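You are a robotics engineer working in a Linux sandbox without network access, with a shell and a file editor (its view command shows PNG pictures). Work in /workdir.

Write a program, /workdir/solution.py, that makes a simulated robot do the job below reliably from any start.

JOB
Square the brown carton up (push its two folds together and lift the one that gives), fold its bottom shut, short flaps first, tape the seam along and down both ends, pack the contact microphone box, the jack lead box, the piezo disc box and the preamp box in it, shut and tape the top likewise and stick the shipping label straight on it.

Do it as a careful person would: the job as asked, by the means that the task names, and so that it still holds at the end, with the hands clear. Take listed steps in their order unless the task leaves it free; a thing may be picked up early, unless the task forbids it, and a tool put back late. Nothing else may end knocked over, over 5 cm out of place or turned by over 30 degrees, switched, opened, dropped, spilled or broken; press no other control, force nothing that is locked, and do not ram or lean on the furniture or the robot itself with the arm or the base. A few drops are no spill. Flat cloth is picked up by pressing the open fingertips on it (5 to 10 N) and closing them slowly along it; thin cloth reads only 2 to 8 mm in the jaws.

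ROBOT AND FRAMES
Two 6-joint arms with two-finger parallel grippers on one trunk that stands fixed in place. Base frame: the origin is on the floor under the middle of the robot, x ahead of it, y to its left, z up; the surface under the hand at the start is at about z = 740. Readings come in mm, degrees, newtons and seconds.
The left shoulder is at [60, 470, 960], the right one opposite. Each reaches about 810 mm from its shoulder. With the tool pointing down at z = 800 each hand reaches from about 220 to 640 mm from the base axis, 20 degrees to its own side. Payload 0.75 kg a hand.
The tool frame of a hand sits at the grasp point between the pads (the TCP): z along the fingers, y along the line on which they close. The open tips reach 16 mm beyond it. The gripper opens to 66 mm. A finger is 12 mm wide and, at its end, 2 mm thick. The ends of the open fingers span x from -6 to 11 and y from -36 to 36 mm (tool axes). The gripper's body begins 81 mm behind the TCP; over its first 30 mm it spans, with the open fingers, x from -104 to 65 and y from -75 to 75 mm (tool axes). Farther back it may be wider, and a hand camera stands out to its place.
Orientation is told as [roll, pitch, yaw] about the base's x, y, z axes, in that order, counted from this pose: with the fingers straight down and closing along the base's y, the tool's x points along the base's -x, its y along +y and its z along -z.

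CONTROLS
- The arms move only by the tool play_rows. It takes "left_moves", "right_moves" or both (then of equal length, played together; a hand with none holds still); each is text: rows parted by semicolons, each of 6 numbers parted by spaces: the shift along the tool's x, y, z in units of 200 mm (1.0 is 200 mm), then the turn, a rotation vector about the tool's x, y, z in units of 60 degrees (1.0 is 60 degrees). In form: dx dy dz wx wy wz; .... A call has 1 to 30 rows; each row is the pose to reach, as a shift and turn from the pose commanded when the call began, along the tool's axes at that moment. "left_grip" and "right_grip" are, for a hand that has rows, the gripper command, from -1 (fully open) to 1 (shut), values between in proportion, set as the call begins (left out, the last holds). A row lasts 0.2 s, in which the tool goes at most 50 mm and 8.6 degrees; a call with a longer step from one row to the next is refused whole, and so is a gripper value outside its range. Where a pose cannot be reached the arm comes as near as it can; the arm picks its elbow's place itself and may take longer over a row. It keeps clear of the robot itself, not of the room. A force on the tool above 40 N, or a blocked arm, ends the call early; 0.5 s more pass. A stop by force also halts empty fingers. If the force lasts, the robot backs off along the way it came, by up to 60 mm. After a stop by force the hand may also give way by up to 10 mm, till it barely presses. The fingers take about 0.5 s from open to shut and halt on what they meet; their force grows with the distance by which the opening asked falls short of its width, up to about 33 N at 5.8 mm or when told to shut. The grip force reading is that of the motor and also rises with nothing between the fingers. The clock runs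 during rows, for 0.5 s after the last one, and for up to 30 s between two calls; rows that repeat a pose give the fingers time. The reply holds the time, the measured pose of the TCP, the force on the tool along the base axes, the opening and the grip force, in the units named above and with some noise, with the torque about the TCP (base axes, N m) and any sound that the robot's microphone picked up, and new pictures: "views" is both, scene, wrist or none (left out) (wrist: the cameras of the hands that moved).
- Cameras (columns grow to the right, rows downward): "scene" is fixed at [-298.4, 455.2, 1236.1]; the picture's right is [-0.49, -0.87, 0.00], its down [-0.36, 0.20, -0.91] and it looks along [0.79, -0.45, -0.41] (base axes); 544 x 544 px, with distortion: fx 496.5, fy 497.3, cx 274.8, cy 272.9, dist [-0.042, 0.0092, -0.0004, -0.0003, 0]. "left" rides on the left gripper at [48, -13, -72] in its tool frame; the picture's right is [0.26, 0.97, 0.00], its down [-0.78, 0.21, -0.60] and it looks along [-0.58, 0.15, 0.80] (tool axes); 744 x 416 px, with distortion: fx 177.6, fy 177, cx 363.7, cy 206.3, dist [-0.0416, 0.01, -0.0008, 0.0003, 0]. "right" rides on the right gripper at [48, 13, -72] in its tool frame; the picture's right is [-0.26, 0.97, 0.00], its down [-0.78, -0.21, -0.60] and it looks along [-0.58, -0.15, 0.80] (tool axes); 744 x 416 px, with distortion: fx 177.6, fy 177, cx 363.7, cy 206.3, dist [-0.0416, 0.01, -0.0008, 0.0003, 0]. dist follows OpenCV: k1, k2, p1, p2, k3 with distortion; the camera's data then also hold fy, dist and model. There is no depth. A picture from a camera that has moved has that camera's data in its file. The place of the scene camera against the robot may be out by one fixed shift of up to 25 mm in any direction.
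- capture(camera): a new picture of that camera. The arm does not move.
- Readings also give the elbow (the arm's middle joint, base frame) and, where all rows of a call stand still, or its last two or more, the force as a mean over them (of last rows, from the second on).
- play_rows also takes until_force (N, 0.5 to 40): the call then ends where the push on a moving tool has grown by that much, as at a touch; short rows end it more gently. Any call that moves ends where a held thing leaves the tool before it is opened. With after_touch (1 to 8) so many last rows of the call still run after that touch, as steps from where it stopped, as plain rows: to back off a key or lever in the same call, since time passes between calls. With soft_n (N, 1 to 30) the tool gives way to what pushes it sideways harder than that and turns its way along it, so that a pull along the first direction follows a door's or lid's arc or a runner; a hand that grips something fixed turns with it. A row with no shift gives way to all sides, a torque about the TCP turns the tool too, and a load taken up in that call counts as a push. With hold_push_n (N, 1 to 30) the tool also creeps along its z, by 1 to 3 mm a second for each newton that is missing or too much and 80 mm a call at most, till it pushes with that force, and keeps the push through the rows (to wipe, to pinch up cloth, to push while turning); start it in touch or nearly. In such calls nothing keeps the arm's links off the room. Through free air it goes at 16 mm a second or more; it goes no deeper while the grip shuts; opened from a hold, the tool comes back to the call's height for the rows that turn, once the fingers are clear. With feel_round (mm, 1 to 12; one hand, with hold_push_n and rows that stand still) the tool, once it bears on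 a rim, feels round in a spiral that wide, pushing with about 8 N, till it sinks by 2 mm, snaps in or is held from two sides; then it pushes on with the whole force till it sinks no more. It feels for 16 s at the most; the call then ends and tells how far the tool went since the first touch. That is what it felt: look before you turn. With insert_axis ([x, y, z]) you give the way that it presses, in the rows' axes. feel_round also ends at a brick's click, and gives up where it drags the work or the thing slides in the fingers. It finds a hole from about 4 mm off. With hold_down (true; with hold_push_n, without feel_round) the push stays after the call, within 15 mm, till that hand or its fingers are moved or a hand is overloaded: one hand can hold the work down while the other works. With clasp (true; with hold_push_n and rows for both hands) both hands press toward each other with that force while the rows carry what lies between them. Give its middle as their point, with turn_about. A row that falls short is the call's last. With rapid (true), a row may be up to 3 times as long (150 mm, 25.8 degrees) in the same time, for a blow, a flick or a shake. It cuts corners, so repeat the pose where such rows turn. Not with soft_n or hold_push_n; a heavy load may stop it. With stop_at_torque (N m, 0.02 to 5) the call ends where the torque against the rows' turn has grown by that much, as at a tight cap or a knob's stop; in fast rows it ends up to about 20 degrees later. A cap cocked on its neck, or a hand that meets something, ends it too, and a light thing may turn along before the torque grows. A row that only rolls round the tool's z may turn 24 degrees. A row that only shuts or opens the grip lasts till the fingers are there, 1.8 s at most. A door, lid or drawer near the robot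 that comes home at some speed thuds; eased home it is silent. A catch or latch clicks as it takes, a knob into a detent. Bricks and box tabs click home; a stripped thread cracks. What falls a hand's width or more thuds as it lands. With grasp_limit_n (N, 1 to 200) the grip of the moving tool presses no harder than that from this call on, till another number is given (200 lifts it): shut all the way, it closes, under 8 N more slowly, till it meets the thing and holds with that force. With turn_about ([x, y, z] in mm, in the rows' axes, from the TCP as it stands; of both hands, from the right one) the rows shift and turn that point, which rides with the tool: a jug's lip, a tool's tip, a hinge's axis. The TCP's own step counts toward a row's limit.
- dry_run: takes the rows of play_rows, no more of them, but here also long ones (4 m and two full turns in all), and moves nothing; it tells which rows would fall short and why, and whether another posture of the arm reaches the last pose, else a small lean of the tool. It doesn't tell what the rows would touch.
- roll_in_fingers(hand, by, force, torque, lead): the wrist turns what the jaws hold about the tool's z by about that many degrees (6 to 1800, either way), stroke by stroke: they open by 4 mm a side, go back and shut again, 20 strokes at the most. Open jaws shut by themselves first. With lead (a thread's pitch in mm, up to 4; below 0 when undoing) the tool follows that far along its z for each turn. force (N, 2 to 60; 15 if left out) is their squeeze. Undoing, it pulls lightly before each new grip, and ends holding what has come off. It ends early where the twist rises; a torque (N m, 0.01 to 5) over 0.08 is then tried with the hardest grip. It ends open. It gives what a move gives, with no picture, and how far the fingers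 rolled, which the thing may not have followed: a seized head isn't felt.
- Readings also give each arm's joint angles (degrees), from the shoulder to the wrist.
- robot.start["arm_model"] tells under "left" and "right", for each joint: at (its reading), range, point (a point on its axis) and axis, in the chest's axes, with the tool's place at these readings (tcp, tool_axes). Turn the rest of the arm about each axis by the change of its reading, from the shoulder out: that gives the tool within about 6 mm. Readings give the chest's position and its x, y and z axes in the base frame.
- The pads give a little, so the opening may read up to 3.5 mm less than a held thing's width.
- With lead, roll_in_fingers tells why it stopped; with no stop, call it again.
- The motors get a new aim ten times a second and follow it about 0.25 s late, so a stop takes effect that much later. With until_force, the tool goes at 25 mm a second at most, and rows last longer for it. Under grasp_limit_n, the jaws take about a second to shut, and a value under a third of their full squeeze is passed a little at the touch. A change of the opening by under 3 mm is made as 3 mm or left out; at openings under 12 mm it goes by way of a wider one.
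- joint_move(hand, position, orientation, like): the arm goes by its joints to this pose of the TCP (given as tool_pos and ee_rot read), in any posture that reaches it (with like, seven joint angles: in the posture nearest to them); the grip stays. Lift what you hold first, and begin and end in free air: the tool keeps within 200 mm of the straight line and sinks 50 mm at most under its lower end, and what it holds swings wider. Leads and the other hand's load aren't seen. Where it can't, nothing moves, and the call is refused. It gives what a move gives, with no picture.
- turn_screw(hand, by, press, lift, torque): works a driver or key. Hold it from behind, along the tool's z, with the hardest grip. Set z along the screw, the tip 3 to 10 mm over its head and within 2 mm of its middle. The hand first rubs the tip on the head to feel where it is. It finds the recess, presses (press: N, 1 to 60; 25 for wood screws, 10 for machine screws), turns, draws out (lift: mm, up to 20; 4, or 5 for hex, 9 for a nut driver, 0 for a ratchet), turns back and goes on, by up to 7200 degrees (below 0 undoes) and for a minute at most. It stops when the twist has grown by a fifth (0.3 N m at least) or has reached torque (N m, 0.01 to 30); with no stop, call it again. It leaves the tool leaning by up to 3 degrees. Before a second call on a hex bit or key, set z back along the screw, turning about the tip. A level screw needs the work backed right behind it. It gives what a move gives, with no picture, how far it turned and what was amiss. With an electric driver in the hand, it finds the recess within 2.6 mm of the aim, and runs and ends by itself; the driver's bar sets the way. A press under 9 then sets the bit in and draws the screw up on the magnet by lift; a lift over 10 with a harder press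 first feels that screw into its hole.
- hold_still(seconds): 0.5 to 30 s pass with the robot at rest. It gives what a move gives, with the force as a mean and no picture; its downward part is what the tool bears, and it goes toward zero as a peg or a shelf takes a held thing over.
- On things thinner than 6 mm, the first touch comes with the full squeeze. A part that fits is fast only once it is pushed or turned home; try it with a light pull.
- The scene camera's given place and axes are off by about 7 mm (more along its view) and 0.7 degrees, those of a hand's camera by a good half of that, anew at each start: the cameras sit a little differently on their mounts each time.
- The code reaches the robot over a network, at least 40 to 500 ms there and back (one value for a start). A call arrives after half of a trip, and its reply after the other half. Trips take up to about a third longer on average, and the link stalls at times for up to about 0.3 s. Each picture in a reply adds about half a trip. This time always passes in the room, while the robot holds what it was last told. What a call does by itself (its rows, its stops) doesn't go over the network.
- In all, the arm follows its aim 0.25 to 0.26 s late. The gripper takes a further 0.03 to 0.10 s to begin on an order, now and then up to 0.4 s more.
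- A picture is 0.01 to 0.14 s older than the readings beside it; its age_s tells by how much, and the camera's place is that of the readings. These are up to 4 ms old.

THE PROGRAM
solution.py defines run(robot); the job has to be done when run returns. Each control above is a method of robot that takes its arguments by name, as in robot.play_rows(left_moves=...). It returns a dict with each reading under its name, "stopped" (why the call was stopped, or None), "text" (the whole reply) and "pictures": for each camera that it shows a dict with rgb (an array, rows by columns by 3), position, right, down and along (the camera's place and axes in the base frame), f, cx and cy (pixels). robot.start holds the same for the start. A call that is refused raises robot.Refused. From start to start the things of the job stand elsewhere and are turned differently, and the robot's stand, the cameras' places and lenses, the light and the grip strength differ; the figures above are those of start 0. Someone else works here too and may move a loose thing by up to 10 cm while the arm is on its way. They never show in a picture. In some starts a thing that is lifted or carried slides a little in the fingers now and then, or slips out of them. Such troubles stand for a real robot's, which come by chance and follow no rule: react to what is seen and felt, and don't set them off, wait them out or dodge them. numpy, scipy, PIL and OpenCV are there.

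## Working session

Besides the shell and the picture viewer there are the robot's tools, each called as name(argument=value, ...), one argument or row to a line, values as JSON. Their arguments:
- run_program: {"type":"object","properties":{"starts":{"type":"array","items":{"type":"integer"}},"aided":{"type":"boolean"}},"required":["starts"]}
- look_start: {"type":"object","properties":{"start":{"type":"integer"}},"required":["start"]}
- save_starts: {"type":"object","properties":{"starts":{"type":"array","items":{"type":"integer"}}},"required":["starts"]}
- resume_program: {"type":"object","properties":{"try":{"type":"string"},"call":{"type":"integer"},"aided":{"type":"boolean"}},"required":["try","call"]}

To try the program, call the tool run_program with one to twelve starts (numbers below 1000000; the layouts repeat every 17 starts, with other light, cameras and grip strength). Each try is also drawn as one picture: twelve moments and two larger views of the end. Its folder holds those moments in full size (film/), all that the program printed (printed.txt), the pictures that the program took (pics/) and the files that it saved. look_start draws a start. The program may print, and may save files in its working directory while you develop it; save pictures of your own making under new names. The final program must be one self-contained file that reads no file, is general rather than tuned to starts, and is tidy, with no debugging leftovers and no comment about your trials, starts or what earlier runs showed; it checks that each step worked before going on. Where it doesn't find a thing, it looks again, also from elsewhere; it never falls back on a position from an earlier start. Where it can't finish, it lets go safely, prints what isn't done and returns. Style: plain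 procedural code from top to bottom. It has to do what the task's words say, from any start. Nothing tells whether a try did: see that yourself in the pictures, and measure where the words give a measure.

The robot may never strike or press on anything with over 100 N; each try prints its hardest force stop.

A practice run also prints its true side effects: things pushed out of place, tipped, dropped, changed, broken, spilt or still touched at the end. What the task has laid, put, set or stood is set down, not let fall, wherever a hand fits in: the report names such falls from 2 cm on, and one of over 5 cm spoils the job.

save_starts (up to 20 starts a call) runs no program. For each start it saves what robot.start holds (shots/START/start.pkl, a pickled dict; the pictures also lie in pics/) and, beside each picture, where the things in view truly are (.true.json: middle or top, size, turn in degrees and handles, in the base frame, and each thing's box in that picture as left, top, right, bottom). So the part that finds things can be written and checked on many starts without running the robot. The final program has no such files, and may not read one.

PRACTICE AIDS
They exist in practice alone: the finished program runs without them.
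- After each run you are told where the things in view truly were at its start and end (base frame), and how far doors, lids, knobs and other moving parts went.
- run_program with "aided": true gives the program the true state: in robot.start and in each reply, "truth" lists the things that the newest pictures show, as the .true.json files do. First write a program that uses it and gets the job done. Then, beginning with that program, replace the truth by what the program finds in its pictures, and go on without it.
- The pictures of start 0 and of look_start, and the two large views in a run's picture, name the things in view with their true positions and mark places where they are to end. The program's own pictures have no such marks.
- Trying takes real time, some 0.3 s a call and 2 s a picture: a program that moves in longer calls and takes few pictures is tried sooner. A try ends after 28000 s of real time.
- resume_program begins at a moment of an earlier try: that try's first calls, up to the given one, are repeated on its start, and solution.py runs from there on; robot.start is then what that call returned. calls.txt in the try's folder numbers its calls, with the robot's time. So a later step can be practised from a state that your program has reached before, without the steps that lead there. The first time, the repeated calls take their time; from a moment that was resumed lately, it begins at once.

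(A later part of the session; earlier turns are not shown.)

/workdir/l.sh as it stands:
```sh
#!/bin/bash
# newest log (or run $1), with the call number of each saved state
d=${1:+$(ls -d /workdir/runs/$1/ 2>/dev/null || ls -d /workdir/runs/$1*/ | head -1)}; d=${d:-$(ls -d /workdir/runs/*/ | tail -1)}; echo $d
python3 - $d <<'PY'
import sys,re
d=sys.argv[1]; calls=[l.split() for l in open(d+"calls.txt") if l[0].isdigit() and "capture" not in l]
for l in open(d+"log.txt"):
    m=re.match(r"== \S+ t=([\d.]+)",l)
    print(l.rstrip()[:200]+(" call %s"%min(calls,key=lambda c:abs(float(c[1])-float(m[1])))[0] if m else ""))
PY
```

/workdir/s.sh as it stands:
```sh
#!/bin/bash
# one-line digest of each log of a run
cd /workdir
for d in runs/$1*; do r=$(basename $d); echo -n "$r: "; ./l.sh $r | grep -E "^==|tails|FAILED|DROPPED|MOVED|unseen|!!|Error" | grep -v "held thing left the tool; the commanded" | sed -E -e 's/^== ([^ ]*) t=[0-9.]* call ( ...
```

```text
truly, at the start (base frame, mm): brown carton middle [424.0, 85.0, 742.0], turned -90.0 degrees; contact microphone box middle [535.0, 447.0, 767.0], turned 92.0 degrees; brown carton inside top [382.0, 85.0, 818.0], turned -90.0 degrees; jack lead box middle [384.0, 455.0, 765.0], turned 76.0 degrees; piezo disc box middle [552.0, 275.0, 763.0], turned -151.0 degrees; preamp box middle [358.0, 351.0, 766.0], turned -29.0 degrees; shipping label middle [426.0, -417.0, 815.0], turned -87.0 degrees; brown carton back bottom flap middle [338.0, -65.0, 751.0], turned to 0.0 degrees (shut 90.0, open 0.0); brown carton back wall middle [425.0, -65.0, 751.0], turned to 178.0 degrees (shut 90.0, open 0.0); order board middle [426.0, 363.0, 744.0], turned -93.0 degrees; brown carton front bottom flap middle [338.0, 85.0, 742.0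], turned to 0.0 degrees (shut 90.0, open 0.0); brown carton left bottom flap middle [342.0, 115.0, 748.0], turned to 0.0 degrees (shut 90.0, open 0.0); brown carton back top flap middle [511.0, -65.0, 751.0], turned to 0.0 degrees (shut 90.0, open 0.0); brown carton left wall middle [424.0, 115.0, 748.0], turned to 2.0 degrees (shut 90.0, open 0.0); brown carton front top flap middle [511.0, 85.0, 742.0], turned to 0.0 degrees (shut 90.0, open 0.0); red tape gun middle [435.0, -261.0, 769.0], turned 11.0 degrees
truly, at the end (base frame, mm): brown carton middle [429.0, 12.0, 790.0], turned -40.0 degrees; shipping label middle [358.0, -70.0, 840.0], turned 51.0 degrees; label feeder middle [452.0, -415.0, 777.0], turned -87.0 degrees; order board middle [426.0, 363.0, 744.0], turned -93.0 degrees; red tape gun middle [440.0, -259.0, 769.0], turned 11.0 degrees; brown carton back top flap middle [350.0, -72.0, 838.0], turned to 90.4 degrees (shut 90.0, open 0.0); brown carton right top flap middle [431.0, -88.0, 832.0], turned to 92.9 degrees (shut 90.0, open 0.0); brown carton back wall middle [326.0, -102.0, 790.0], turned to 87.9 degrees (shut 90.0, open 0.0); brown carton right wall middle [459.0, -113.0, 790.0], turned to 92.1 degrees (shut 90.0, open 0.0); brown carton front top flap middle [404.0, -17.0, 838.0], turned to 90.3 degrees (shut 90.0, open 0.0); brown carton left top flap middle [324.0, -1.0, 831.0], turned to 94.5 degrees (shut 90.0, open 0.0); brown carton left wall middle [296.0, 24.0, 790.0], turned to 92.1 degrees (shut 90.0, open 0.0)
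truly, parts that move: brown carton back bottom flap turns from 90 (shut) to 0 (open) degrees: 0 at the start, -23.5 to 90.4 on the way, 90.1 at the end; brown carton back wall turns from 90 (shut) to 0 (open) degrees: 178 at the start, 45 to 178 on the way, 87.9 at the end; brown carton front bottom flap turns from 90 (shut) to 0 (open) degrees: 0 at the start, -1.5 to 90.4 on the way, 90.1 at the end; brown carton left bottom flap turns from 90 (shut) to 0 (open) degrees: 0 at the start, -0.4 to 151.3 on the way, 89.7 at the end; brown carton back top flap turns from 90 (shut) to 0 (open) degrees: 0 at the start, -52 to 90.5 on the way, 90.4 at the end; brown carton left wall turns from 90 (shut) to 0 (open) degrees: 2 at the start, 2 to 135 on the way, 92.1 at the end; brown carton front top flap turns from 90 (shut) to 0 (open) degrees: 0 at the start, -55.6 to 90.4 on the way, 90.3 at the end; brown carton left top flap turns from 90 (shut) to 0 (open) degrees: 0 at the start, -1.5 to 157.1 on the way, 94.5 at the end
The carton is packed, taped and labelled.

start 243: the program ran to its end; ended at 1153 s after 669 calls; force stops 0; side effects: none; picture: runs/108_start243/film.png
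truly, at the start (base frame, mm): brown carton middle [425.0, 85.0, 742.0], turned -90.0 degrees; contact microphone box middle [535.0, 412.0, 767.0], turned -105.0 degrees; brown carton inside top [382.0, 85.0, 818.0], turned -90.0 degrees; jack lead box middle [349.0, 453.0, 763.0], turned 117.0 degrees; piezo disc box middle [431.0, 240.0, 762.0], turned -80.0 degrees; preamp box middle [400.0, 323.0, 766.0], turned -79.0 degrees; shipping label middle [445.0, -431.0, 815.0], turned -95.0 degrees; brown carton back bottom flap middle [338.0, -65.0, 751.0], turned to 0.0 degrees (shut 90.0, open 0.0); brown carton back wall middle [425.0, -65.0, 751.0], turned to 178.0 degrees (shut 90.0, open 0.0); brown carton front bottom flap middle [338.0, 85.0, 742.0], turned to 0.0 degrees (shut 90.0, open 0.0); brown carton back top flap middle [511.0, -65.0, 751.0], turned to 0.0 degrees (shut 90.0, open 0.0); brown carton left bottom flap middle [342.0, 115.0, 748.0], turned to 0.0 degrees (shut 90.0, open 0.0); brown carton left wall middle [425.0, 115.0, 748.0], turned to 2.0 degrees (shut 90.0, open 0.0); order board middle [439.0, 347.0, 744.0], turned -88.0 degrees; brown carton front top flap middle [511.0, 85.0, 742.0], turned to 0.0 degrees (shut 90.0, open 0.0); red tape gun middle [445.0, -257.0, 769.0], turned 6.0 degrees
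truly, at the end (base frame, mm): brown carton middle [430.0, 25.0, 790.0], turned -40.0 degrees; shipping label middle [363.0, -60.0, 840.0], turned 51.0 degrees; order board middle [439.0, 347.0, 744.0], turned -88.0 degrees; red tape gun middle [445.0, -254.0, 769.0], turned 6.0 degrees; label feeder middle [471.0, -433.0, 777.0], turned -95.0 degrees; brown carton back top flap middle [355.0, -63.0, 838.0], turned to 90.4 degrees (shut 90.0, open 0.0); brown carton right top flap middle [433.0, -78.0, 833.0], turned to 91.1 degrees (shut 90.0, open 0.0); brown carton back wall middle [331.0, -92.0, 790.0], turned to 90.0 degrees (shut 90.0, open 0.0); brown carton right wall middle [462.0, -103.0, 790.0], turned to 90.0 degrees (shut 90.0, open 0.0); brown carton left top flap middle [328.0, 11.0, 833.0], turned to 91.8 degrees (shut 90.0, open 0.0); brown carton front top flap middle [405.0, -4.0, 838.0], turned to 90.4 degrees (shut 90.0, open 0.0); brown carton left wall middle [299.0, 35.0, 790.0], turned to 90.0 degrees (shut 90.0, open 0.0)
truly, parts that move: brown carton back bottom flap turns from 90 (shut) to 0 (open) degrees: 0 at the start, -10.8 to 90.4 on the way, 90.1 at the end; brown carton back wall turns from 90 (shut) to 0 (open) degrees: 178 at the start, 45 to 178 on the way, 90 at the end; brown carton front bottom flap turns from 90 (shut) to 0 (open) degrees: 0 at the start, -1.5 to 90.3 on the way, 90.1 at the end; brown carton back top flap turns from 90 (shut) to 0 (open) degrees: 0 at the start, -51.5 to 90.5 on the way, 90.4 at the end; brown carton left bottom flap turns from 90 (shut) to 0 (open) degrees: 0 at the start, -0.6 to 152.4 on the way, 89.8 at the end; brown carton left wall turns from 90 (shut) to 0 (open) degrees: 2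 at the start, 2 to 135 on the way, 90 at the end; brown carton front top flap turns from 90 (shut) to 0 (open) degrees: 0 at the start, -55 to 90.5 on the way, 90.4 at the end; brown carton left top flap turns from 90 (shut) to 0 (open) degrees: 0 at the start, -1.4 to 153.2 on the way, 91.8 at the end
The carton is packed, taped and labelled.

start 244: the program ran to its end; ended at 2263 s after 1301 calls; force stops 0; side effects: none; picture: runs/108_start244/film.png
truly, at the start (base frame, mm): brown carton middle [425.0, 85.0, 742.0], turned -90.0 degrees; contact microphone box middle [520.0, 455.0, 763.0], turned 92.0 degrees; brown carton inside top [382.0, 85.0, 818.0], turned -90.0 degrees; jack lead box middle [394.0, 381.0, 765.0], turned 175.0 degrees; piezo disc box middle [557.0, 289.0, 763.0], turned -170.0 degrees; preamp box middle [310.0, 347.0, 766.0], turned 160.0 degrees; shipping label middle [437.0, -427.0, 815.0], turned -81.0 degrees; order board middle [452.0, 339.0, 744.0], turned -96.0 degrees; brown carton back bottom flap middle [338.0, -65.0, 751.0], turned to 0.0 degrees (shut 90.0, open 0.0); brown carton left bottom flap middle [342.0, 115.0, 748.0], turned to 0.0 degrees (shut 90.0, open 0.0); brown carton left wall middle [425.0, 115.0, 748.0], turned to 2.0 degrees (shut 90.0, open 0.0); brown carton back wall middle [425.0, -65.0, 751.0], turned to 178.0 degrees (shut 90.0, open 0.0); brown carton front bottom flap middle [338.0, 85.0, 742.0], turned to 0.0 degrees (shut 90.0, open 0.0); brown carton left top flap middle [507.0, 115.0, 748.0], turned to 0.0 degrees (shut 90.0, open 0.0); brown carton front top flap middle [511.0, 85.0, 742.0], turned to 0.0 degrees (shut 90.0, open 0.0); brown carton back top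 flap middle [511.0, -65.0, 751.0], turned to 0.0 degrees (shut 90.0, open 0.0)
truly, at the end (base frame, mm): brown carton middle [427.0, 27.0, 790.0], turned -39.0 degrees; shipping label middle [358.0, -58.0, 840.0], turned 53.0 degrees; label feeder middle [462.0, -423.0, 777.0], turned -81.0 degrees; red tape gun middle [437.0, -250.0, 769.0], turned 8.0 degrees; order board middle [452.0, 339.0, 744.0], turned -96.0 degrees; brown carton back top flap middle [352.0, -60.0, 838.0], turned to 90.6 degrees (shut 90.0, open 0.0); brown carton back wall middle [328.0, -90.0, 790.0], turned to 88.2 degrees (shut 90.0, open 0.0); brown carton right top flap middle [432.0, -73.0, 831.0], turned to 94.4 degrees (shut 90.0, open 0.0); brown carton right wall middle [461.0, -98.0, 790.0], turned to 91.8 degrees (shut 90.0, open 0.0); brown carton left top flap middle [323.0, 11.0, 828.0], turned to 99.2 degrees (shut 90.0, open 0.0); brown carton left wall middle [294.0, 36.0, 790.0], turned to 91.8 degrees (shut 90.0, open 0.0); brown carton front top flap middle [404.0, -2.0, 838.0], turned to 90.4 degrees (shut 90.0, open 0.0)
truly, parts that move: brown carton back bottom flap turns from 90 (shut) to 0 (open) degrees: 0 at the start, -19.8 to 90.4 on the way, 90 at the end; brown carton left bottom flap turns from 90 (shut) to 0 (open) degrees: 0 at the start, 0 to 149.6 on the way, 89.7 at the end; brown carton left wall turns from 90 (shut) to 0 (open) degrees: 2 at the start, 2 to 135 on the way, 91.8 at the end; brown carton back wall turns from 90 (shut) to 0 (open) degrees: 178 at the start, 45 to 178 on the way, 88.2 at the end; brown carton front bottom flap turns from 90 (shut) to 0 (open) degrees: 0 at the start, -1.5 to 90.3 on the way, 90 at the end; brown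 carton left top flap turns from 90 (shut) to 0 (open) degrees: 0 at the start, -2.1 to 166.9 on the way, 99.2 at the end; brown carton front top flap turns from 90 (shut) to 0 (open) degrees: 0 at the start, -52.2 to 90.5 on the way, 90.4 at the end; brown carton back top flap turns from 90 (shut) to 0 (open) degrees: 0 at the start, -53.1 to 90.6 on the way, 90.6 at the end
the tape gun is held up
the tape gun is held up
The carton is packed, taped and labelled.
```

```bash
cd /workdir; ./s.sh 108 1000 | grep -E "233|237|239|241|244"; ./l.sh 108_start236 | awk '/== s1/,0' | cut -c1-190
```

```text
108_start233: s0:1 s1:50 spread:68 s2:90 s3:105 s4:121 shut:147 gun:158 taped:254 tails 1 0.75 tails -1 0.08 s5:271 flipped:290 s6:310 con:343 jac:370 pie:394 pre:421 s7:425 s8:456 shut+:481 gun+:496 taped+:581 tails 1 0.01 tails -1 0.10 tails 1 0.00 shut++:608 gun++:622 taped++:709 tails 1 0.47 tails -1 0.10 s9:727 label:756 
108_start237: s0:1 s1:48 spread:63 s2:82 s3:99 s4:149 shut:225 gun:236 taped:315 tails 1 0.71 tails -1 0.27 s5:332 flipped:348 s6:366 con:394 jac:420 pie:447 pre:471 s7:475 s8:504 shut+:536 gun+:549 taped+:639 shut++:659 gun++:673 taped++:762 shut+++:785 gun+++:796 taped+++:891 shut++++:913 gun++++:924 taped++++:1027 shut+++++:1048 gun+++++:1061 taped+++++:1157 tails 1 0.52 tails -1 0.14 s9:1175 !! 1742.4 right hand out of reach, approached as far as the arm can: row 4 (row 4: the arm can't take that pos label:1203 
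108_start239: s0:1 s1:49 spread:63 s2:83 s3:101 s4:121 shut:157 gun:172 taped:265 shut+:289 gun+:303 taped+:385 shut++:406 gun++:419 FAILED the tape gun is held up taped++:513 shut+++:538 gun+++:552 !! 875.9 stopped in row 2 (left hand): the force on the tool passed its limit at 40 N (the readings are from a !! 917.4 right hand out of reach, approached as far as the arm can: row 4 (row 4: the arm is stretched; short  FAILED the right arm cannot reach [ 206.  139. 1060.] taped+++:615 shut++++:638 gun++++:648 !! 1078.7 stopped in row 4 (right hand): the force on the tool passed its limit at 40 N (the readings are from taped++++:731 tails 1 0.69 tails -1 0.22 s5:749 flipped:765 s6:783 con:812 jac:839 pie:868 pre:895 s7:899 s8:928 shut+++++:962 gun+++++:976 taped+++++:1060 tails 1 0.44 tails -1 0.20 s9:1077 !! 1700.8 right hand out of reach, approached as far as the arm can: row 17 (row 17: the arm can't take that p label:1105 
108_start241: s0:1 s1:48 spread:60 s2:81 s3:97 s4:113 shut:152 gun:163 taped:238 tails 1 0.75 tails -1 0.13 s5:254 flipped:270 s6:288 con:315 jac:346 pie:371 pre:403 s7:407 s8:440 shut+:472 gun+:488 taped+:581 shut++:602 gun++:615 taped++:697 tails 1 0.34 tails -1 0.15 s9:715 label:742 
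108_start243: s0:1 s1:49 spread:64 s2:84 s3:100 s4:117 shut:150 gun:163 taped:241 tails 1 0.72 tails -1 0.07 s5:258 flipped:277 s6:298 con:325 jac:353 pie:382 pre:409 s7:413 s8:430 shut+:464 gun+:481 taped+:562 tails 1 0.38 tails -1 0.09 s9:578 label:606 
108_start244: s0:1 s1:50 spread:68 s2:90 s3:106 s4:123 shut:154 gun:167 taped:280 shut+:302 gun+:313 taped+:405 shut++:430 gun++:441 taped++:535 shut+++:560 gun+++:571 FAILED the tape gun is held up taped+++:651 shut++++:672 gun++++:681 taped++++:768 tails 1 0.72 tails -1 0.16 s5:785 flipped:801 s6:820 con:848 jac:872 pie:909 pre:933 s7:937 s8:986 shut+++++:1022 gun+++++:1036 FAILED the tape gun is held up taped+++++:1062 shut++++++:1112 gun++++++:1123 taped++++++:1202 tails 1 0.45 tails -1 0.22 s9:1217 label:1239 
== s1 t=115.3 call 52
lane -18 room 10
  see#31 carton 0.93 [428,15,0] phi 91 th 2 0/0/0/0 || [425,10,746] yaw -90 tilt 0 phi 90 th 2 b 0/0/0/-0 t ?/0/?/-0
pushed 362.4 t=135.8 | l [410,205,758] off [2,3,0] F [-7,26,11] w 0.0 | r [425,-170,761] off [11,1,4] F [-8,-30,4] w 0.0
lifted 354.1 t=139.5 | l [410,204,758] off [3,2,0] F [-3,16,8] w 0.0 | r [425,-155,825] off [12,2,8] F [0,-12,-1] w 0.0
== spread t=148.3 call 70
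  see#34 carton 0.95 [427,17,0] phi 92 th 21 0/0/0/0 || [423,14,770] yaw -89 tilt 0 phi 91 th 21 b 0/0/?/-0 t 0/0/?/-0
room 21
  see#36 carton 0.94 [426,21,0] phi 92 th 22 0/0/0/0 || [423,14,770] yaw -89 tilt 0 th 21 b 0/0/0/-0 t 0/0/0/?
in t=167.2 | l [341,332,1000] off [1,2,0] F [4,-3,0] w 0.0 | r [331,13,810] off [0,0,1] F [-4,-6,5] w 62.6
shut t=169.6 | l [341,332,1000] off [1,2,0] F [5,-2,1] w 0.0 | r [333,14,848] off [2,1,2] F [4,5,-6] w 5.0
stood t=176.3 | l [341,332,1000] off [1,2,0] F [3,-1,0] w 0.0 | r [415,-17,998] off [-3,8,20] F [0,3,12] w 2.8
   !! 179.6 heard: thud
  see#39 carton 0.07* [392,-23,864] phi 93 th 14 -16/5/12/-3 || [330,-24,755] yaw -91 tilt 0 th 9 b -0/0/0/1 t -0/-0/0/?
  see#42 carton 0.19* [224,198,864] phi 78 th 12 1/8/2/-18 || [330,-24,755] yaw -91 tilt 0 th 9 b -0/0/0/1 t -0/-0/0/?
  see#45 carton 0.19* [434,-27,865] phi 83 th 16 9/-6/6/-6 || [330,-24,755] yaw -91 tilt 0 th 9 b -0/0/0/? t -0/-0/0/1
  see#48 carton 0.96* [335,-22,0] phi 90 th 9 0/0/0/0 || [330,-24,755] yaw -91 tilt 0 th 9 b -0/0/0/? t -0/-0/0/1
lane 0 room 6
  see#51 carton 0.91 [334,-20,0] phi 90 th 9 0/0/0/0 || [330,-24,755] yaw -91 tilt 0 phi 89 th 9 b -0/0/0/1 t -0/-0/0/1
   !! 243.8 stopped in row 12 (left hand): the force on the tool passed its limit at 40 N (the readings are from after the stop); the commande
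== spread+ t=245.9 call 121
  see#54 carton 0.96 [341,-20,0] phi 91 th 15 0/0/0/0 || [336,-24,763] yaw -90 tilt 0 phi 90 th 15 b -0/0/0/1 t -0/-0/?/1
room -58
   !! 257.8 right hand out of reach, approached as far as the arm can: row 12 (row 12: the arm would meet the robot's body; short by 8.0 mm an
   !! 259.7 right hand out of reach, approached as far as the arm can: row 2 (row 2: the arm would meet the robot's body; short by 7.0 mm and
   !! 261.5 right hand out of reach, approached as far as the arm can: row 2 (row 2: the arm would meet the robot's body; short by 5.0 mm and
   !! 263.4 right hand out of reach, approached as far as the arm can: row 2 (row 2: the arm would meet the robot's body; short by 7.0 mm and
FAILED in opening the carton: an arm is stopped on its way
```

View /workdir/runs/108_start236/film.png

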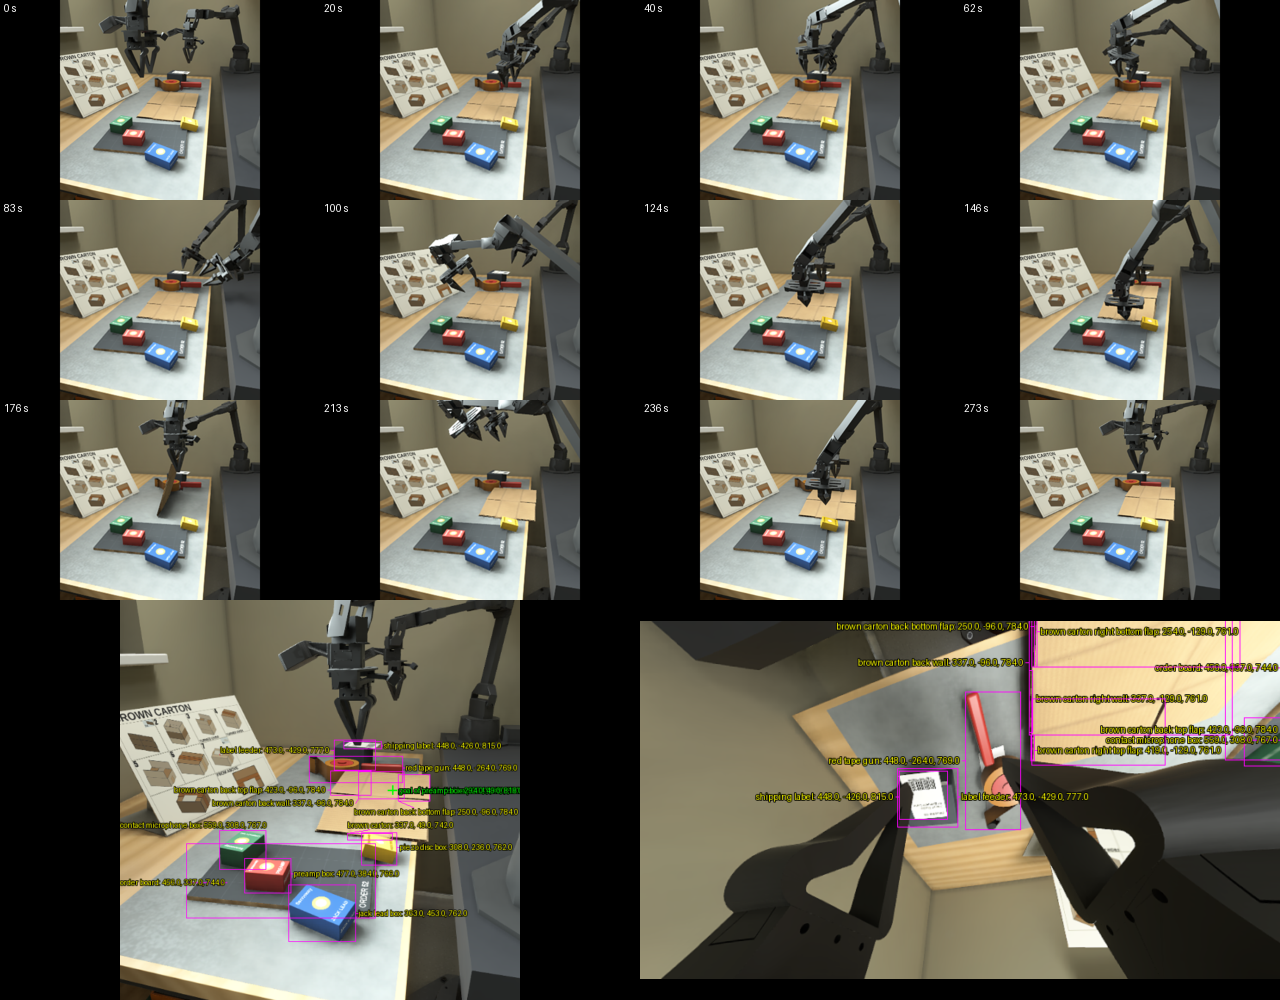

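```bash
cd /workdir && ls && wc -l src/* && cat src/92run.py
```

```text
__pycache__
dev
l.sh
mk.sh
old
pics
r.sh
runs
s.sh
shots
solution.py
solution_106.py
src
src_bak_105
src_bak_ctx10
src_bak_ctx11
src_bak_ctx12
src_bak_ctx7
src_bak_ctx9
st.sh
start0
v
   126 src/1base.py
   280 src/2arm.py
    98 src/3shapes.py
   155 src/4route.py
   229 src/5see.py
   229 src/6find.py
   269 src/7carton.py
   235 src/8tape.py
   172 src/90pack.py
    94 src/91label.py
   204 src/92run.py
   209 src/dbg.py
  2300 total


# ---------------------------------------------------------------- the job

def prepare():
    calibrate()
    survey()


def open_up():
    """Open the flat carton and stand it on its lower flaps."""
    c = WORLD["carton"]
    for force in (19, 19, 22, 22, 24, 24):
        if c["theta"] < 12:
            spread_tube(force)
            save_state("spread")  #dbg
        if find("carton", LYING)["theta"] >= 12:
            lying = dict(c)
            stand_up()
            if c["tilt"] and look_for("carton", UPRIGHT):
                return
            c.update(lying)
    raise Failed("the carton does not open")


def square_up():
    c, beyond = WORLD["carton"], 141
    for _ in range(5):
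        twist_square(beyond)
        if abs(find("carton", UPRIGHT)["theta"] - 90) <= 6:
            return
        if c["theta"] > 70:
            beyond = min(beyond + 90 - c["theta"], 152)
    raise Failed("the carton does not stay square")


def fold_short_flaps():
    gap = 19
    for _ in range(5):
        crease_short_flaps(PLACE, gap)
        c = find("carton", SHORT_FOLDED)
        least = min(c["upper1"], c["upper3"])
        if least > 91:
            return
        if least > 70:
            gap = max(gap - (97 - least) / 3.5, 12)
    raise Failed("the short flaps do not stay down")


def with_gun(press):
    """Fetch the gun, tape the seam and lay the gun back. Tells whether the tape ran off in one piece."""
    whole = False
    for _ in range(10):
        try:
            if not take_gun():
                continue
            save_state("gun")  #dbg
            if not whole:
                try:
                    whole = tape_seam(press)
                except Dropped:
                    raise
                except Failed as error:
                    print(error)
                    log("  FAILED %s" % error)  #dbg
                    withdraw(["right"], 80 * EZ)
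            save_state("taped")  #dbg
            lay_back("right")
            return whole
        except Dropped:
            log("  DROPPED gun")  #dbg
            release("right")
            grip(["right"], 54)
    raise Failed("the tape gun does not stay in the hand")


def is_shut():
    return min(WORLD["carton"]["upper0"], WORLD["carton"]["upper2"]) > 58


def in_place():
    """Whether the carton stands where the right arm can take the gun over it."""
    c = WORLD["carton"]
    return norm((c["x"] - PLACE[0], c["y"] - PLACE[1])) < 18 and -4 < c["phi"] - PLACE[2] < 8


def shut_and_tape():
    c = WORLD["carton"]
    for attempt, press in enumerate((7.5, 7.5, 8, 8.5, 8.5, 9, 9.5)):
        if not in_place() and min(c["upper0"], c["upper2"]) > -20:
            cradle((*PLACE[:2], PLACE[2] + 2), False)
            find("carton", UPRIGHT)
        whole = False
        if hold_long_flaps() if is_shut() else shut_long_flaps():
            save_state("shut")  #dbg
            whole = with_gun(press)
            withdraw(["left"], 80 * EZ)
        find("carton", LONG_FOLDED)
        if whole and max(c["upper0"], c["upper2"]) > 58 or attempt > 3 and is_shut():
            c.update(flaps("upper", 90, 92, 90, 92))
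            if tails_show():
                return
    raise Failed("the seam is not taped")


def turn_upright():
    """Turn the carton onto its taped bottom and spread its long flaps."""
    c = WORLD["carton"]
    for _ in range(4):
        before = dict(c)
        cradle((380, -12, 82), True)
        if c["lower1"] and look_for("carton", UPRIGHT):
            break
        c.update(before)
        find("carton", SHUT)
    else:
        raise Failed("the carton is not turned over")
    save_state("flipped")  #dbg
    for _ in range(4):
        spread_long_flaps(PLACE)
        find("carton", LONG_FOLDED)
        if max(c["upper0"], c["upper2"]) < -30:
            return
    raise Failed("the long flaps are in the way")


def pack():
    swing({"left": parked("left")})
    turn_to({"right": (middle_of("carton") + 40 * EZ, 330, 0, 45)})
    for name in BOXES:
        for _ in range(5):
            try:
                if pick_box(name) and put_box(name):
                    break
            except Dropped:
                log("  DROPPED %s" % name); show("", ["left"])  #dbg
                release("left")
                grip(["left"], 66)
        else:
            raise Failed("the %s is not packed" % name)
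        save_state(name[:3])  #dbg
    find("carton", UPRIGHT)


def stick_label():
    find("carton", SHUT)
    swing({"left": parked("left")})
    for _ in range(3):
        on_feeder, turn = dict(WORLD["label"]), pick_label()
        if show_label(turn):
            break
        WORLD["label"] = on_feeder
        if not look_for("label", FLAT, ["right"]):
            del WORLD["label"]
            show_label(turn)
            break
        empty("right")
    else:
        raise Failed("the label does not come off its feeder")
    save_state("label")  #dbg
    lay_label()
    press_label()
    label = find("label", FLAT)
    if abs(wrap(label["phi"] - WORLD["carton"]["phi"], 180)) > 5:
        raise Failed("the label is not straight")


def let_go():
    """Take the hands clear of the work, and lay back what they still hold."""
    withdraw(HANDS, 85 * EZ)
    for h in HANDS:
        if S["holding"][h]:
            lay_back(h)
    swing({h: parked(h) for h in HANDS})


JOB = (("finding the things", prepare), ("opening the carton", open_up), ("squaring it up", square_up),
       ("folding the bottom's short flaps", fold_short_flaps), ("shutting and taping the bottom", shut_and_tape),
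       ("turning the carton over", turn_upright), ("packing the boxes", pack),
       ("folding the top's short flaps", fold_short_flaps), ("shutting and taping the top", shut_and_tape),
       ("sticking the label on", stick_label))


def run(robot):
    begin(robot)
    work(0)  #dbg


def work(first):  #dbg
    for i, (what, step) in enumerate(JOB):
        if i < first: continue  #dbg
        save_state("s%d" % i)  #dbg
        try:
            step()
        except (Failed, S["robot"].Refused) as error:
            log("FAILED in %s: %s" % (what, error))  #dbg
            print("Stopped, because %s. Not done: %s." % (error, "; ".join(what for what, step in JOB[i:])))
            break
    else:
        print("The carton is packed, taped and labelled.")
    try:
        let_go()
    except (Failed, S["robot"].Refused) as error:
        print("The hands are not clear, because %s." % error)
```

```bash
cd /workdir && cat src/7carton.py
```

```text
# ---------------------------------------------------------------- squaring and folding the carton

BENCH = (385.0, -25.0)
PLACE = (379.0, -36.0, 140.0)


def glide(poses, keys, n=6, pushes=None, **options):
    """Move the hands through poses(*key) along the keys; pushes(*key) gives the forces wanted at each key."""
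    paths = [poses(*key) for key in between(keys, n)]
    forces = [pushes(*key) for key in between(keys, n)] if pushes else None
    return play({h: [entry[h] for entry in paths] for h in paths[0]}, push=forces, **options)


def withdraw(hands, by):
    """Let go of any push and move the hands away, and toward their shoulders where the reach demands it."""
    goals = {}
    for h in hands:
        resync(h)
        home = unit(level(shoulder(h) - aim(h)[0]))
        choices = [shifted(aim(h), by + back * home) for back in (0, 10, 25, 50)]
        goals[h] = next((goal for goal in choices if follow(h, line(aim(h), goal, evenly(8)), S["q"][h])), aim(h))
    go(goals, 15)


def paths_of(poses, keys):
    return {h: [poses(*key)[h] for key in keys] for h in poses(*keys[0])}


def headroom(paths, width, *but):
    """How far the hands, without their fingers, keep from the room and the things along the paths; -99 if out of reach."""
    plans, solids = {h: trace(h, path) for h, path in paths.items()}, planes(FIXTURES + things_about(*but))
    if not all(plans.values()):
        return -99
    return min(gaps(balls(h, q, width)[2 * len(FINGER_BALLS):], solids).min() for h, plan in plans.items() for q in plan)


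def things_about(*but):
    return S["props"] + [SIDE_WALL] + [part for name in WORLD if name not in but for part in parts_of(name, WORLD[name])]


def finger_room(pose, width, *but):
    """How far the fingers keep from the things at a pose."""
    return distance_between(finger_parts(pose, width), things_about(*but))


def spread_tube(force):
    """Push the two folds together, lift the right one and, if it gives, swing it well up so that the tube stays open."""
    c = WORLD["carton"]
    u, w, flat = heading(c["phi"]), heading(c["phi"] - 90), c["theta"]
    corner = V(c["x"], c["y"], TABLE) - (LONG - SHORT * cosd(flat)) / 2 * u
    edges = {"left": V(-1.5, 0, 16), "right": V(-5.5, 0, 4)}

    def poses(lane, theta, gap, lift, lean_left, lean_right, *forces):
        left = frame(-u * sind(lean_left) - EZ * cosd(lean_left), u)
        right = frame(u * sind(lean_right) - EZ * cosd(lean_right), -u)
        foot = corner + lane * w + lift * EZ
        return {"left": (foot + (LONG + gap) * u + 10 * sind(lean_left) * EZ - left @ edges["left"], left),
                "right": (foot - (SHORT * cosd(theta) + gap) * u + (7 + SHORT * sind(theta)) * EZ - right @ edges["right"], right)}

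    def pushes(*key):
        return {"left": -key[-2] * u - key[-1] * EZ, "right": key[-2] * u}

    def room(lane):
        return min(finger_room(pose, 0, "carton") for pose in poses(lane, flat, 5, 0, 25, -2).values())

    def span():
        return norm(np.subtract(*[where(h)[0] + where(h)[1] @ edges[h] for h in HANDS]))

    lane = max(range(-36, 37, 6), key=lambda lane: min(room(lane), 10) - abs(lane) / 20)
    log("lane %d room %.0f" % (lane, room(lane)))  #dbg
    down, push, lift, swing_up, back = ([(lane, *key) for key in keys] for keys in (
        [(flat, 5, 70, 25, -2, 0, 0), (flat, 5, 14, 25, -2, 0, 0)],
        [(flat, 5, 0, 25, -2, 0, 2), (flat, 0, 0, 25, -2, 4, 4), (flat, 0, 0, 25, -2, force, 5)],
        [(flat + 4, 0, 0, 25, -2, force, 5), (flat + 10, 0, 0, 25, -2, force, 5), (flat + 24, 0, 0, 25, -2, 0.6 * force, 4)],
        [(48, 0, 0, 27, 3, 5, 3), (66, 0, 0, 30, 8, 2, 2), (44, 0, 0, 27, 3, 0, 0), (22, 0, 0, 25, -2, 0, 0), (22, 6, 10, 25, -2, 0, 0)],
        [(flat, 0, 0, 25, -2, 5, 2), (flat, 3, 0, 25, -2, 0, 0)]))
    if not reach_for("carton", LYING, paths_of(poses, down + push + lift + swing_up), 0):
        return
    glide(poses, down, 5)
    settle(HANDS)
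    if glide(poses, down[-1:] + push, 4, pushes) and span() > LONG + SHORT - 8:
        before = span()
        show("pushed %.1f" % before)  #dbg
        if glide(poses, push[-1:] + lift, 5, pushes):
            show("lifted %.1f" % span())  #dbg
            gave = 4 < before - span() < 30
            glide(poses, lift[-1:] + (swing_up if gave else back), 6, pushes)
            if gave:
                c.update(zip("xy", corner + (LONG - SHORT * cosd(20)) / 2 * u), theta=20)
    withdraw(HANDS, 70 * EZ)


def stand_up():
    """Pinch the upper layer's near flap and swing the tube upright about its far end."""
    c = WORLD["carton"]
    start, height = V(c["x"], c["y"], TABLE) + (DEEP / 2 + FLAP) * heading(c["phi"] - 90), 5 + SHORT * sind(c["theta"])
    end = V(BENCH[0] - 25, np.clip(c["y"], -62, BENCH[1]), TABLE)

    def poses(tilt, lift, back):
        share = (tilt / 90) ** 2
        R = about_z((c["phi"] - 90) * (1 - share))
        flap = R @ about_y(45 + tilt / 2)
        hinge = start + (end - start) * share + lift * EZ + R @ about_y(tilt) @ V(-DEEP - FLAP, 0, height)
        return {"right": (hinge - (FLAP - 8) * flap[:, 0] - back * R[:, 0], frame(flap @ heading(50), flap @ heading(-40)))}

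    path = [(0, 10, 20), (0, -38, 20), (0, -38, 0), (0, 0, 0), (20, 6, 0), (45, 10, 0), (70, 14, 0), (90, 14, 0), (90, -2, 0)]
    log("room %.0f" % headroom(paths_of(poses, path), 62, "carton"))  #dbg
    swing({"left": parked("left")})
    if not reach_for("carton", LYING, paths_of(poses, path), 62):
        return
    if glide(poses, path[:3], 5):
        show("in")  #dbg
        glide(poses, path[2:4], 3, grips={"right": 0})
        stay(["right"])
        show("shut")  #dbg
        if opening("right") > 1 and glide(poses, path[3:], 6):
            show("stood")  #dbg
            c.update(x=end[0] + CARD + SHORT / 2 * sind(c["theta"]), y=end[1], z=TABLE + FLAP + DEEP / 2, phi=90, tilt=90)
    grip(["right"], 40)
    withdraw(["right"], -55 * aim("right")[1][:, 2])


def twist_square(beyond):
    """Hold both short flaps, turn them past square against the creases' spring, and back."""
    c = WORLD["carton"]

    def poses(x, y, phi, theta, lift):
        out = heading(phi + theta - 90)
        return {h: (V(x, y, c["z"] + DEEP / 2 + FLAP - 12 + lift) + SIDE[h] * (104 * heading(phi) + 1.5 * out),
                    frame(-EZ, heading(phi + theta)) @ about_y(-14 * (h == "left"))) for h in HANDS}

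    now, (x, y) = (c["x"], c["y"], c["phi"], c["theta"]), BENCH
    keys = [(*now, 36), (*now, 22), (*now, 0), (*now, 10), (x, y, 90, (c["theta"] + 90) / 2, 10), (x, y, 92, 90, 10), (x, y, 95, beyond, 10),
            (x, y, 100, 88, 10), (x, y, 100, 88, -2), (x, y, 100, 88, 40)]
    if not reach_for("carton", UPRIGHT, paths_of(poses, keys), 32):
        return
    glide(poses, keys[:3], 4)
    grip(HANDS, 0)
    show("pinched")  #dbg
    if min(map(opening, HANDS)) > 1:
        glide(poses, keys[2:7], 8)
        show("twisted")  #dbg
        glide(poses, keys[6:9], 8)
        c.update(x=x, y=y, phi=100, theta=88)
    grip(HANDS, 40)
    go({h: shifted(aim(h), 40 * EZ) for h in HANDS}, 12)


def crease_short_flaps(place, gap):
    """Fold both short flaps in and pinch their creases, so that they stay down; carry the carton to (x, y, phi) by them."""
    c = WORLD["carton"]

    def poses(x, y, phi, lift, left, right, radius, width, lean):
        hands, ahead = {}, heading(phi - 90) * max(radius - 44, 0) / 150
        for h, angle in zip(HANDS, (left, right)):
            out = SIDE[h] * heading(phi)
            hinge = V(x, y, c["z"] + DEEP / 2 - 4 + lift) + LONG / 2 * out
            up, side = EZ * cosd(lean) + out * sind(lean), out * cosd(lean) - EZ * sind(lean)
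            hands[h] = tip(on_flap(hinge, out, angle, radius, 4) + width / 2 * side, frame(ahead - up, heading(phi + 90)))
        return hands

    now, rest = (c["x"], c["y"], c["phi"], 0), np.minimum(V(c["upper1"], c["upper3"]) - 12, 60)
    pinch, there = (156, 156, 33, gap, 22), (*place, 0)
    keys = [(*now, *rest, 100, 66, 25), (*now, *rest, 58, 66, 25), (*now, *(rest + 90) / 2, 52, 66, 25), (*now, 90, 90, 46, 66, 25),
            (*now, 120, 120, 40, 66, 25), (*now, *pinch), (*now[:3], 6, *pinch), (*place, 6, *pinch), (*there, *pinch),
            (*there, 110, 110, 42, 66, 25), (*there, 60, 60, 55, 66, 25), (*there, 45, 45, 85, 66, 25)]
    log("room %.0f" % headroom(paths_of(poses, keys), 66, "carton"))  #dbg
    if not reach_for("carton", UPRIGHT, paths_of(poses, keys), 66):
        return
    glide(poses, keys[:6], 5)
    grip(HANDS, gap, 4)
    show("creased")  #dbg
    glide(poses, keys[5:9], 7)
    grip(HANDS, 66, 2)
    glide(poses, keys[8:], 4)
    c.update(zip(("x", "y", "phi"), place), upper1=95, upper3=95)


def on_flap(hinge, out, angle, radius, above):
    return hinge + radius * (EZ * cosd(angle) - out * sind(angle)) + above * (out * cosd(angle) + EZ * sind(angle))


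def carton_top():
    """The middle of the carton's top, the way to its left end and the way to its back."""
    c = WORLD["carton"]
    return V(c["x"], c["y"], c["z"] + DEEP / 2), heading(c["phi"]), heading(c["phi"] - 90)


def shut_long_flaps():
    """Fold the front flap with the right hand and the back flap with the left, which then holds both down.

    The left hand first braces the back flap low down, with about the force that a flap takes. Tells whether they are shut.
    """
    top, u, v = carton_top()
    force = 5 if abs(WORLD["carton"]["upper2"]) < 18 else 2.5
    right, left = frame(v * sind(42) - EZ * cosd(42), u) @ about_y(17), frame(-EZ * cosd(40) - u * sind(40), u)

    def poses(back, back_radius, front, front_radius, *forces):
        hinge = top + (SHORT + CARD) / 2 * v
        behind = on_flap(hinge, v, back, back_radius, 2) if back > 0 else on_flap(hinge, v, back, FLAP, 2) + (back_radius - FLAP) * EZ
        return {"left": tip(behind + max(back, 0) / 3.6 * u - 33 * v + 3.5 * EZ, left),
                "right": tip(on_flap(top - (SHORT + CARD) / 2 * v, -v, front, front_radius, 4) - max(front, 0) / 5 * u
                             - 33 * (v * cosd(42) + EZ * sind(42)), right)}

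    def pushes(*key):
        return {"left": -key[4] * v - key[5] * EZ, "right": key[4] * v - key[6] * EZ}

    back, front = (min(WORLD["carton"][flap], 0) - 8 for flap in ("upper0", "upper2"))
    low, first = 40 - back / 7, min(-max(back, front) / 14, 2.5)
    keys = [(back, 110, front, 115, 0, 0, 0), (back, low, front, 57, 0, 0, 0), (back * 0.6, low, front * 0.6, 57, first, 0, 0),
            (back * 0.3, 42, front * 0.3, 57, first, 0, 0), (0, 41, 0, 57, first, 0, 0),
            (2, 40, 14, 57, force, 0, 0), (2, 40, 28, 58, force, 0, 2), (2, 40, 45, 56, 0.8 * force, 0, 4),
            (2, 40, 68, 50, 0.35 * force, 0, 5), (0, 40, 90, 45, 0.35 * force, 0, 8), (0, 57, 90, 45, 1, 0, 8),
            (14, 58, 90, 45, force + 1, 0, 8), (28, 59, 90, 45, force + 1, 2, 8), (45, 56, 90, 45, 0.8 * force, 4, 8),
            (68, 50, 90, 45, 2, 7, 8), (90, 44, 90, 45, 0, 10, 8), (90, 44, 90, 45, 0, 16, 0)]
    log("room %.0f" % headroom(paths_of(poses, keys), 66, "carton"))  #dbg
    if not reach_for("carton", UPRIGHT, paths_of(poses, keys), 66):
        return False
    glide(poses, keys[:2], 6)
    for last, key in zip(keys[1:], keys[2:]):
        if not (glide(poses, [last, key], 4, pushes) and catch_up(v)):
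            withdraw(["left"], 30 * v + 65 * EZ)
            withdraw(["right"], 70 * (EZ - v))
            return False
        log("   %s lag %s" % (np.round(key[:4]), [np.round(lag(h) @ np.c_[u, v, EZ]).astype(int).tolist() for h in HANDS]) + " " + true_carton({t["name"]: t for t in S["robot"].capture(camera="scene").get("truth") or []}) if S.get("draw") else "")  #dbg
    relax("left")
    go({"right": shifted(aim("right"), 70 * (EZ - v))}, 15)
    show("long")  #dbg
    c = WORLD["carton"]
    c.update(flaps("upper", 90, 92, 90, 92), theta=90)
    if locate("carton", [snap("right"), snap("scene")], SHUT, 0) and abs(lag("left")[2]) < 8:
        return True
    withdraw(["left"], 80 * EZ)
    return False


def hold_down(pose, force):
    """Set the left fingertips down at the pose and press."""
    path = line(aim("left"), pose, evenly(5)) + [pose] * 3
    play({"left": path}, push=[{"left": -force * share * EZ} for share in (0, 0, 0, 0, 0.15, 0.5, 0.85, 1)])
    correct("left", EZ)


def hold_long_flaps():
    """Hold long flaps that are already shut. Tells whether the hand bears on them."""
    top, u, v = carton_top()
    pose = tip(top + 25 * u + 5 * EZ, frame(-EZ * cosd(40) - u * sind(40), u))
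    if not reach_for("carton", SHUT, {"left": [shifted(pose, 75 * EZ), pose]}, 66):
        return False
    go({"left": shifted(pose, 25 * EZ)}, 10)
    hold_down(pose, 16)
    if abs(lag("left")[2]) < 8:
        return True
    withdraw(["left"], 80 * EZ)
    return False


def catch_up(way):
    """Push harder, or less hard, till both hands have got as far along the way as they were aimed. Tells whether they do."""
    for _ in range(5):
        late = [h for h in HANDS if abs(lag(h) @ way) > 5]
        if not late:
            return True
        log("     late %s" % [(h[0], round(lag(h) @ way)) for h in late])  #dbg
        for h in late:
            correct(h, EZ)
        if not stay(HANDS, 2):
            return False
    return max(abs(lag(h) @ way) for h in HANDS) < 9
```

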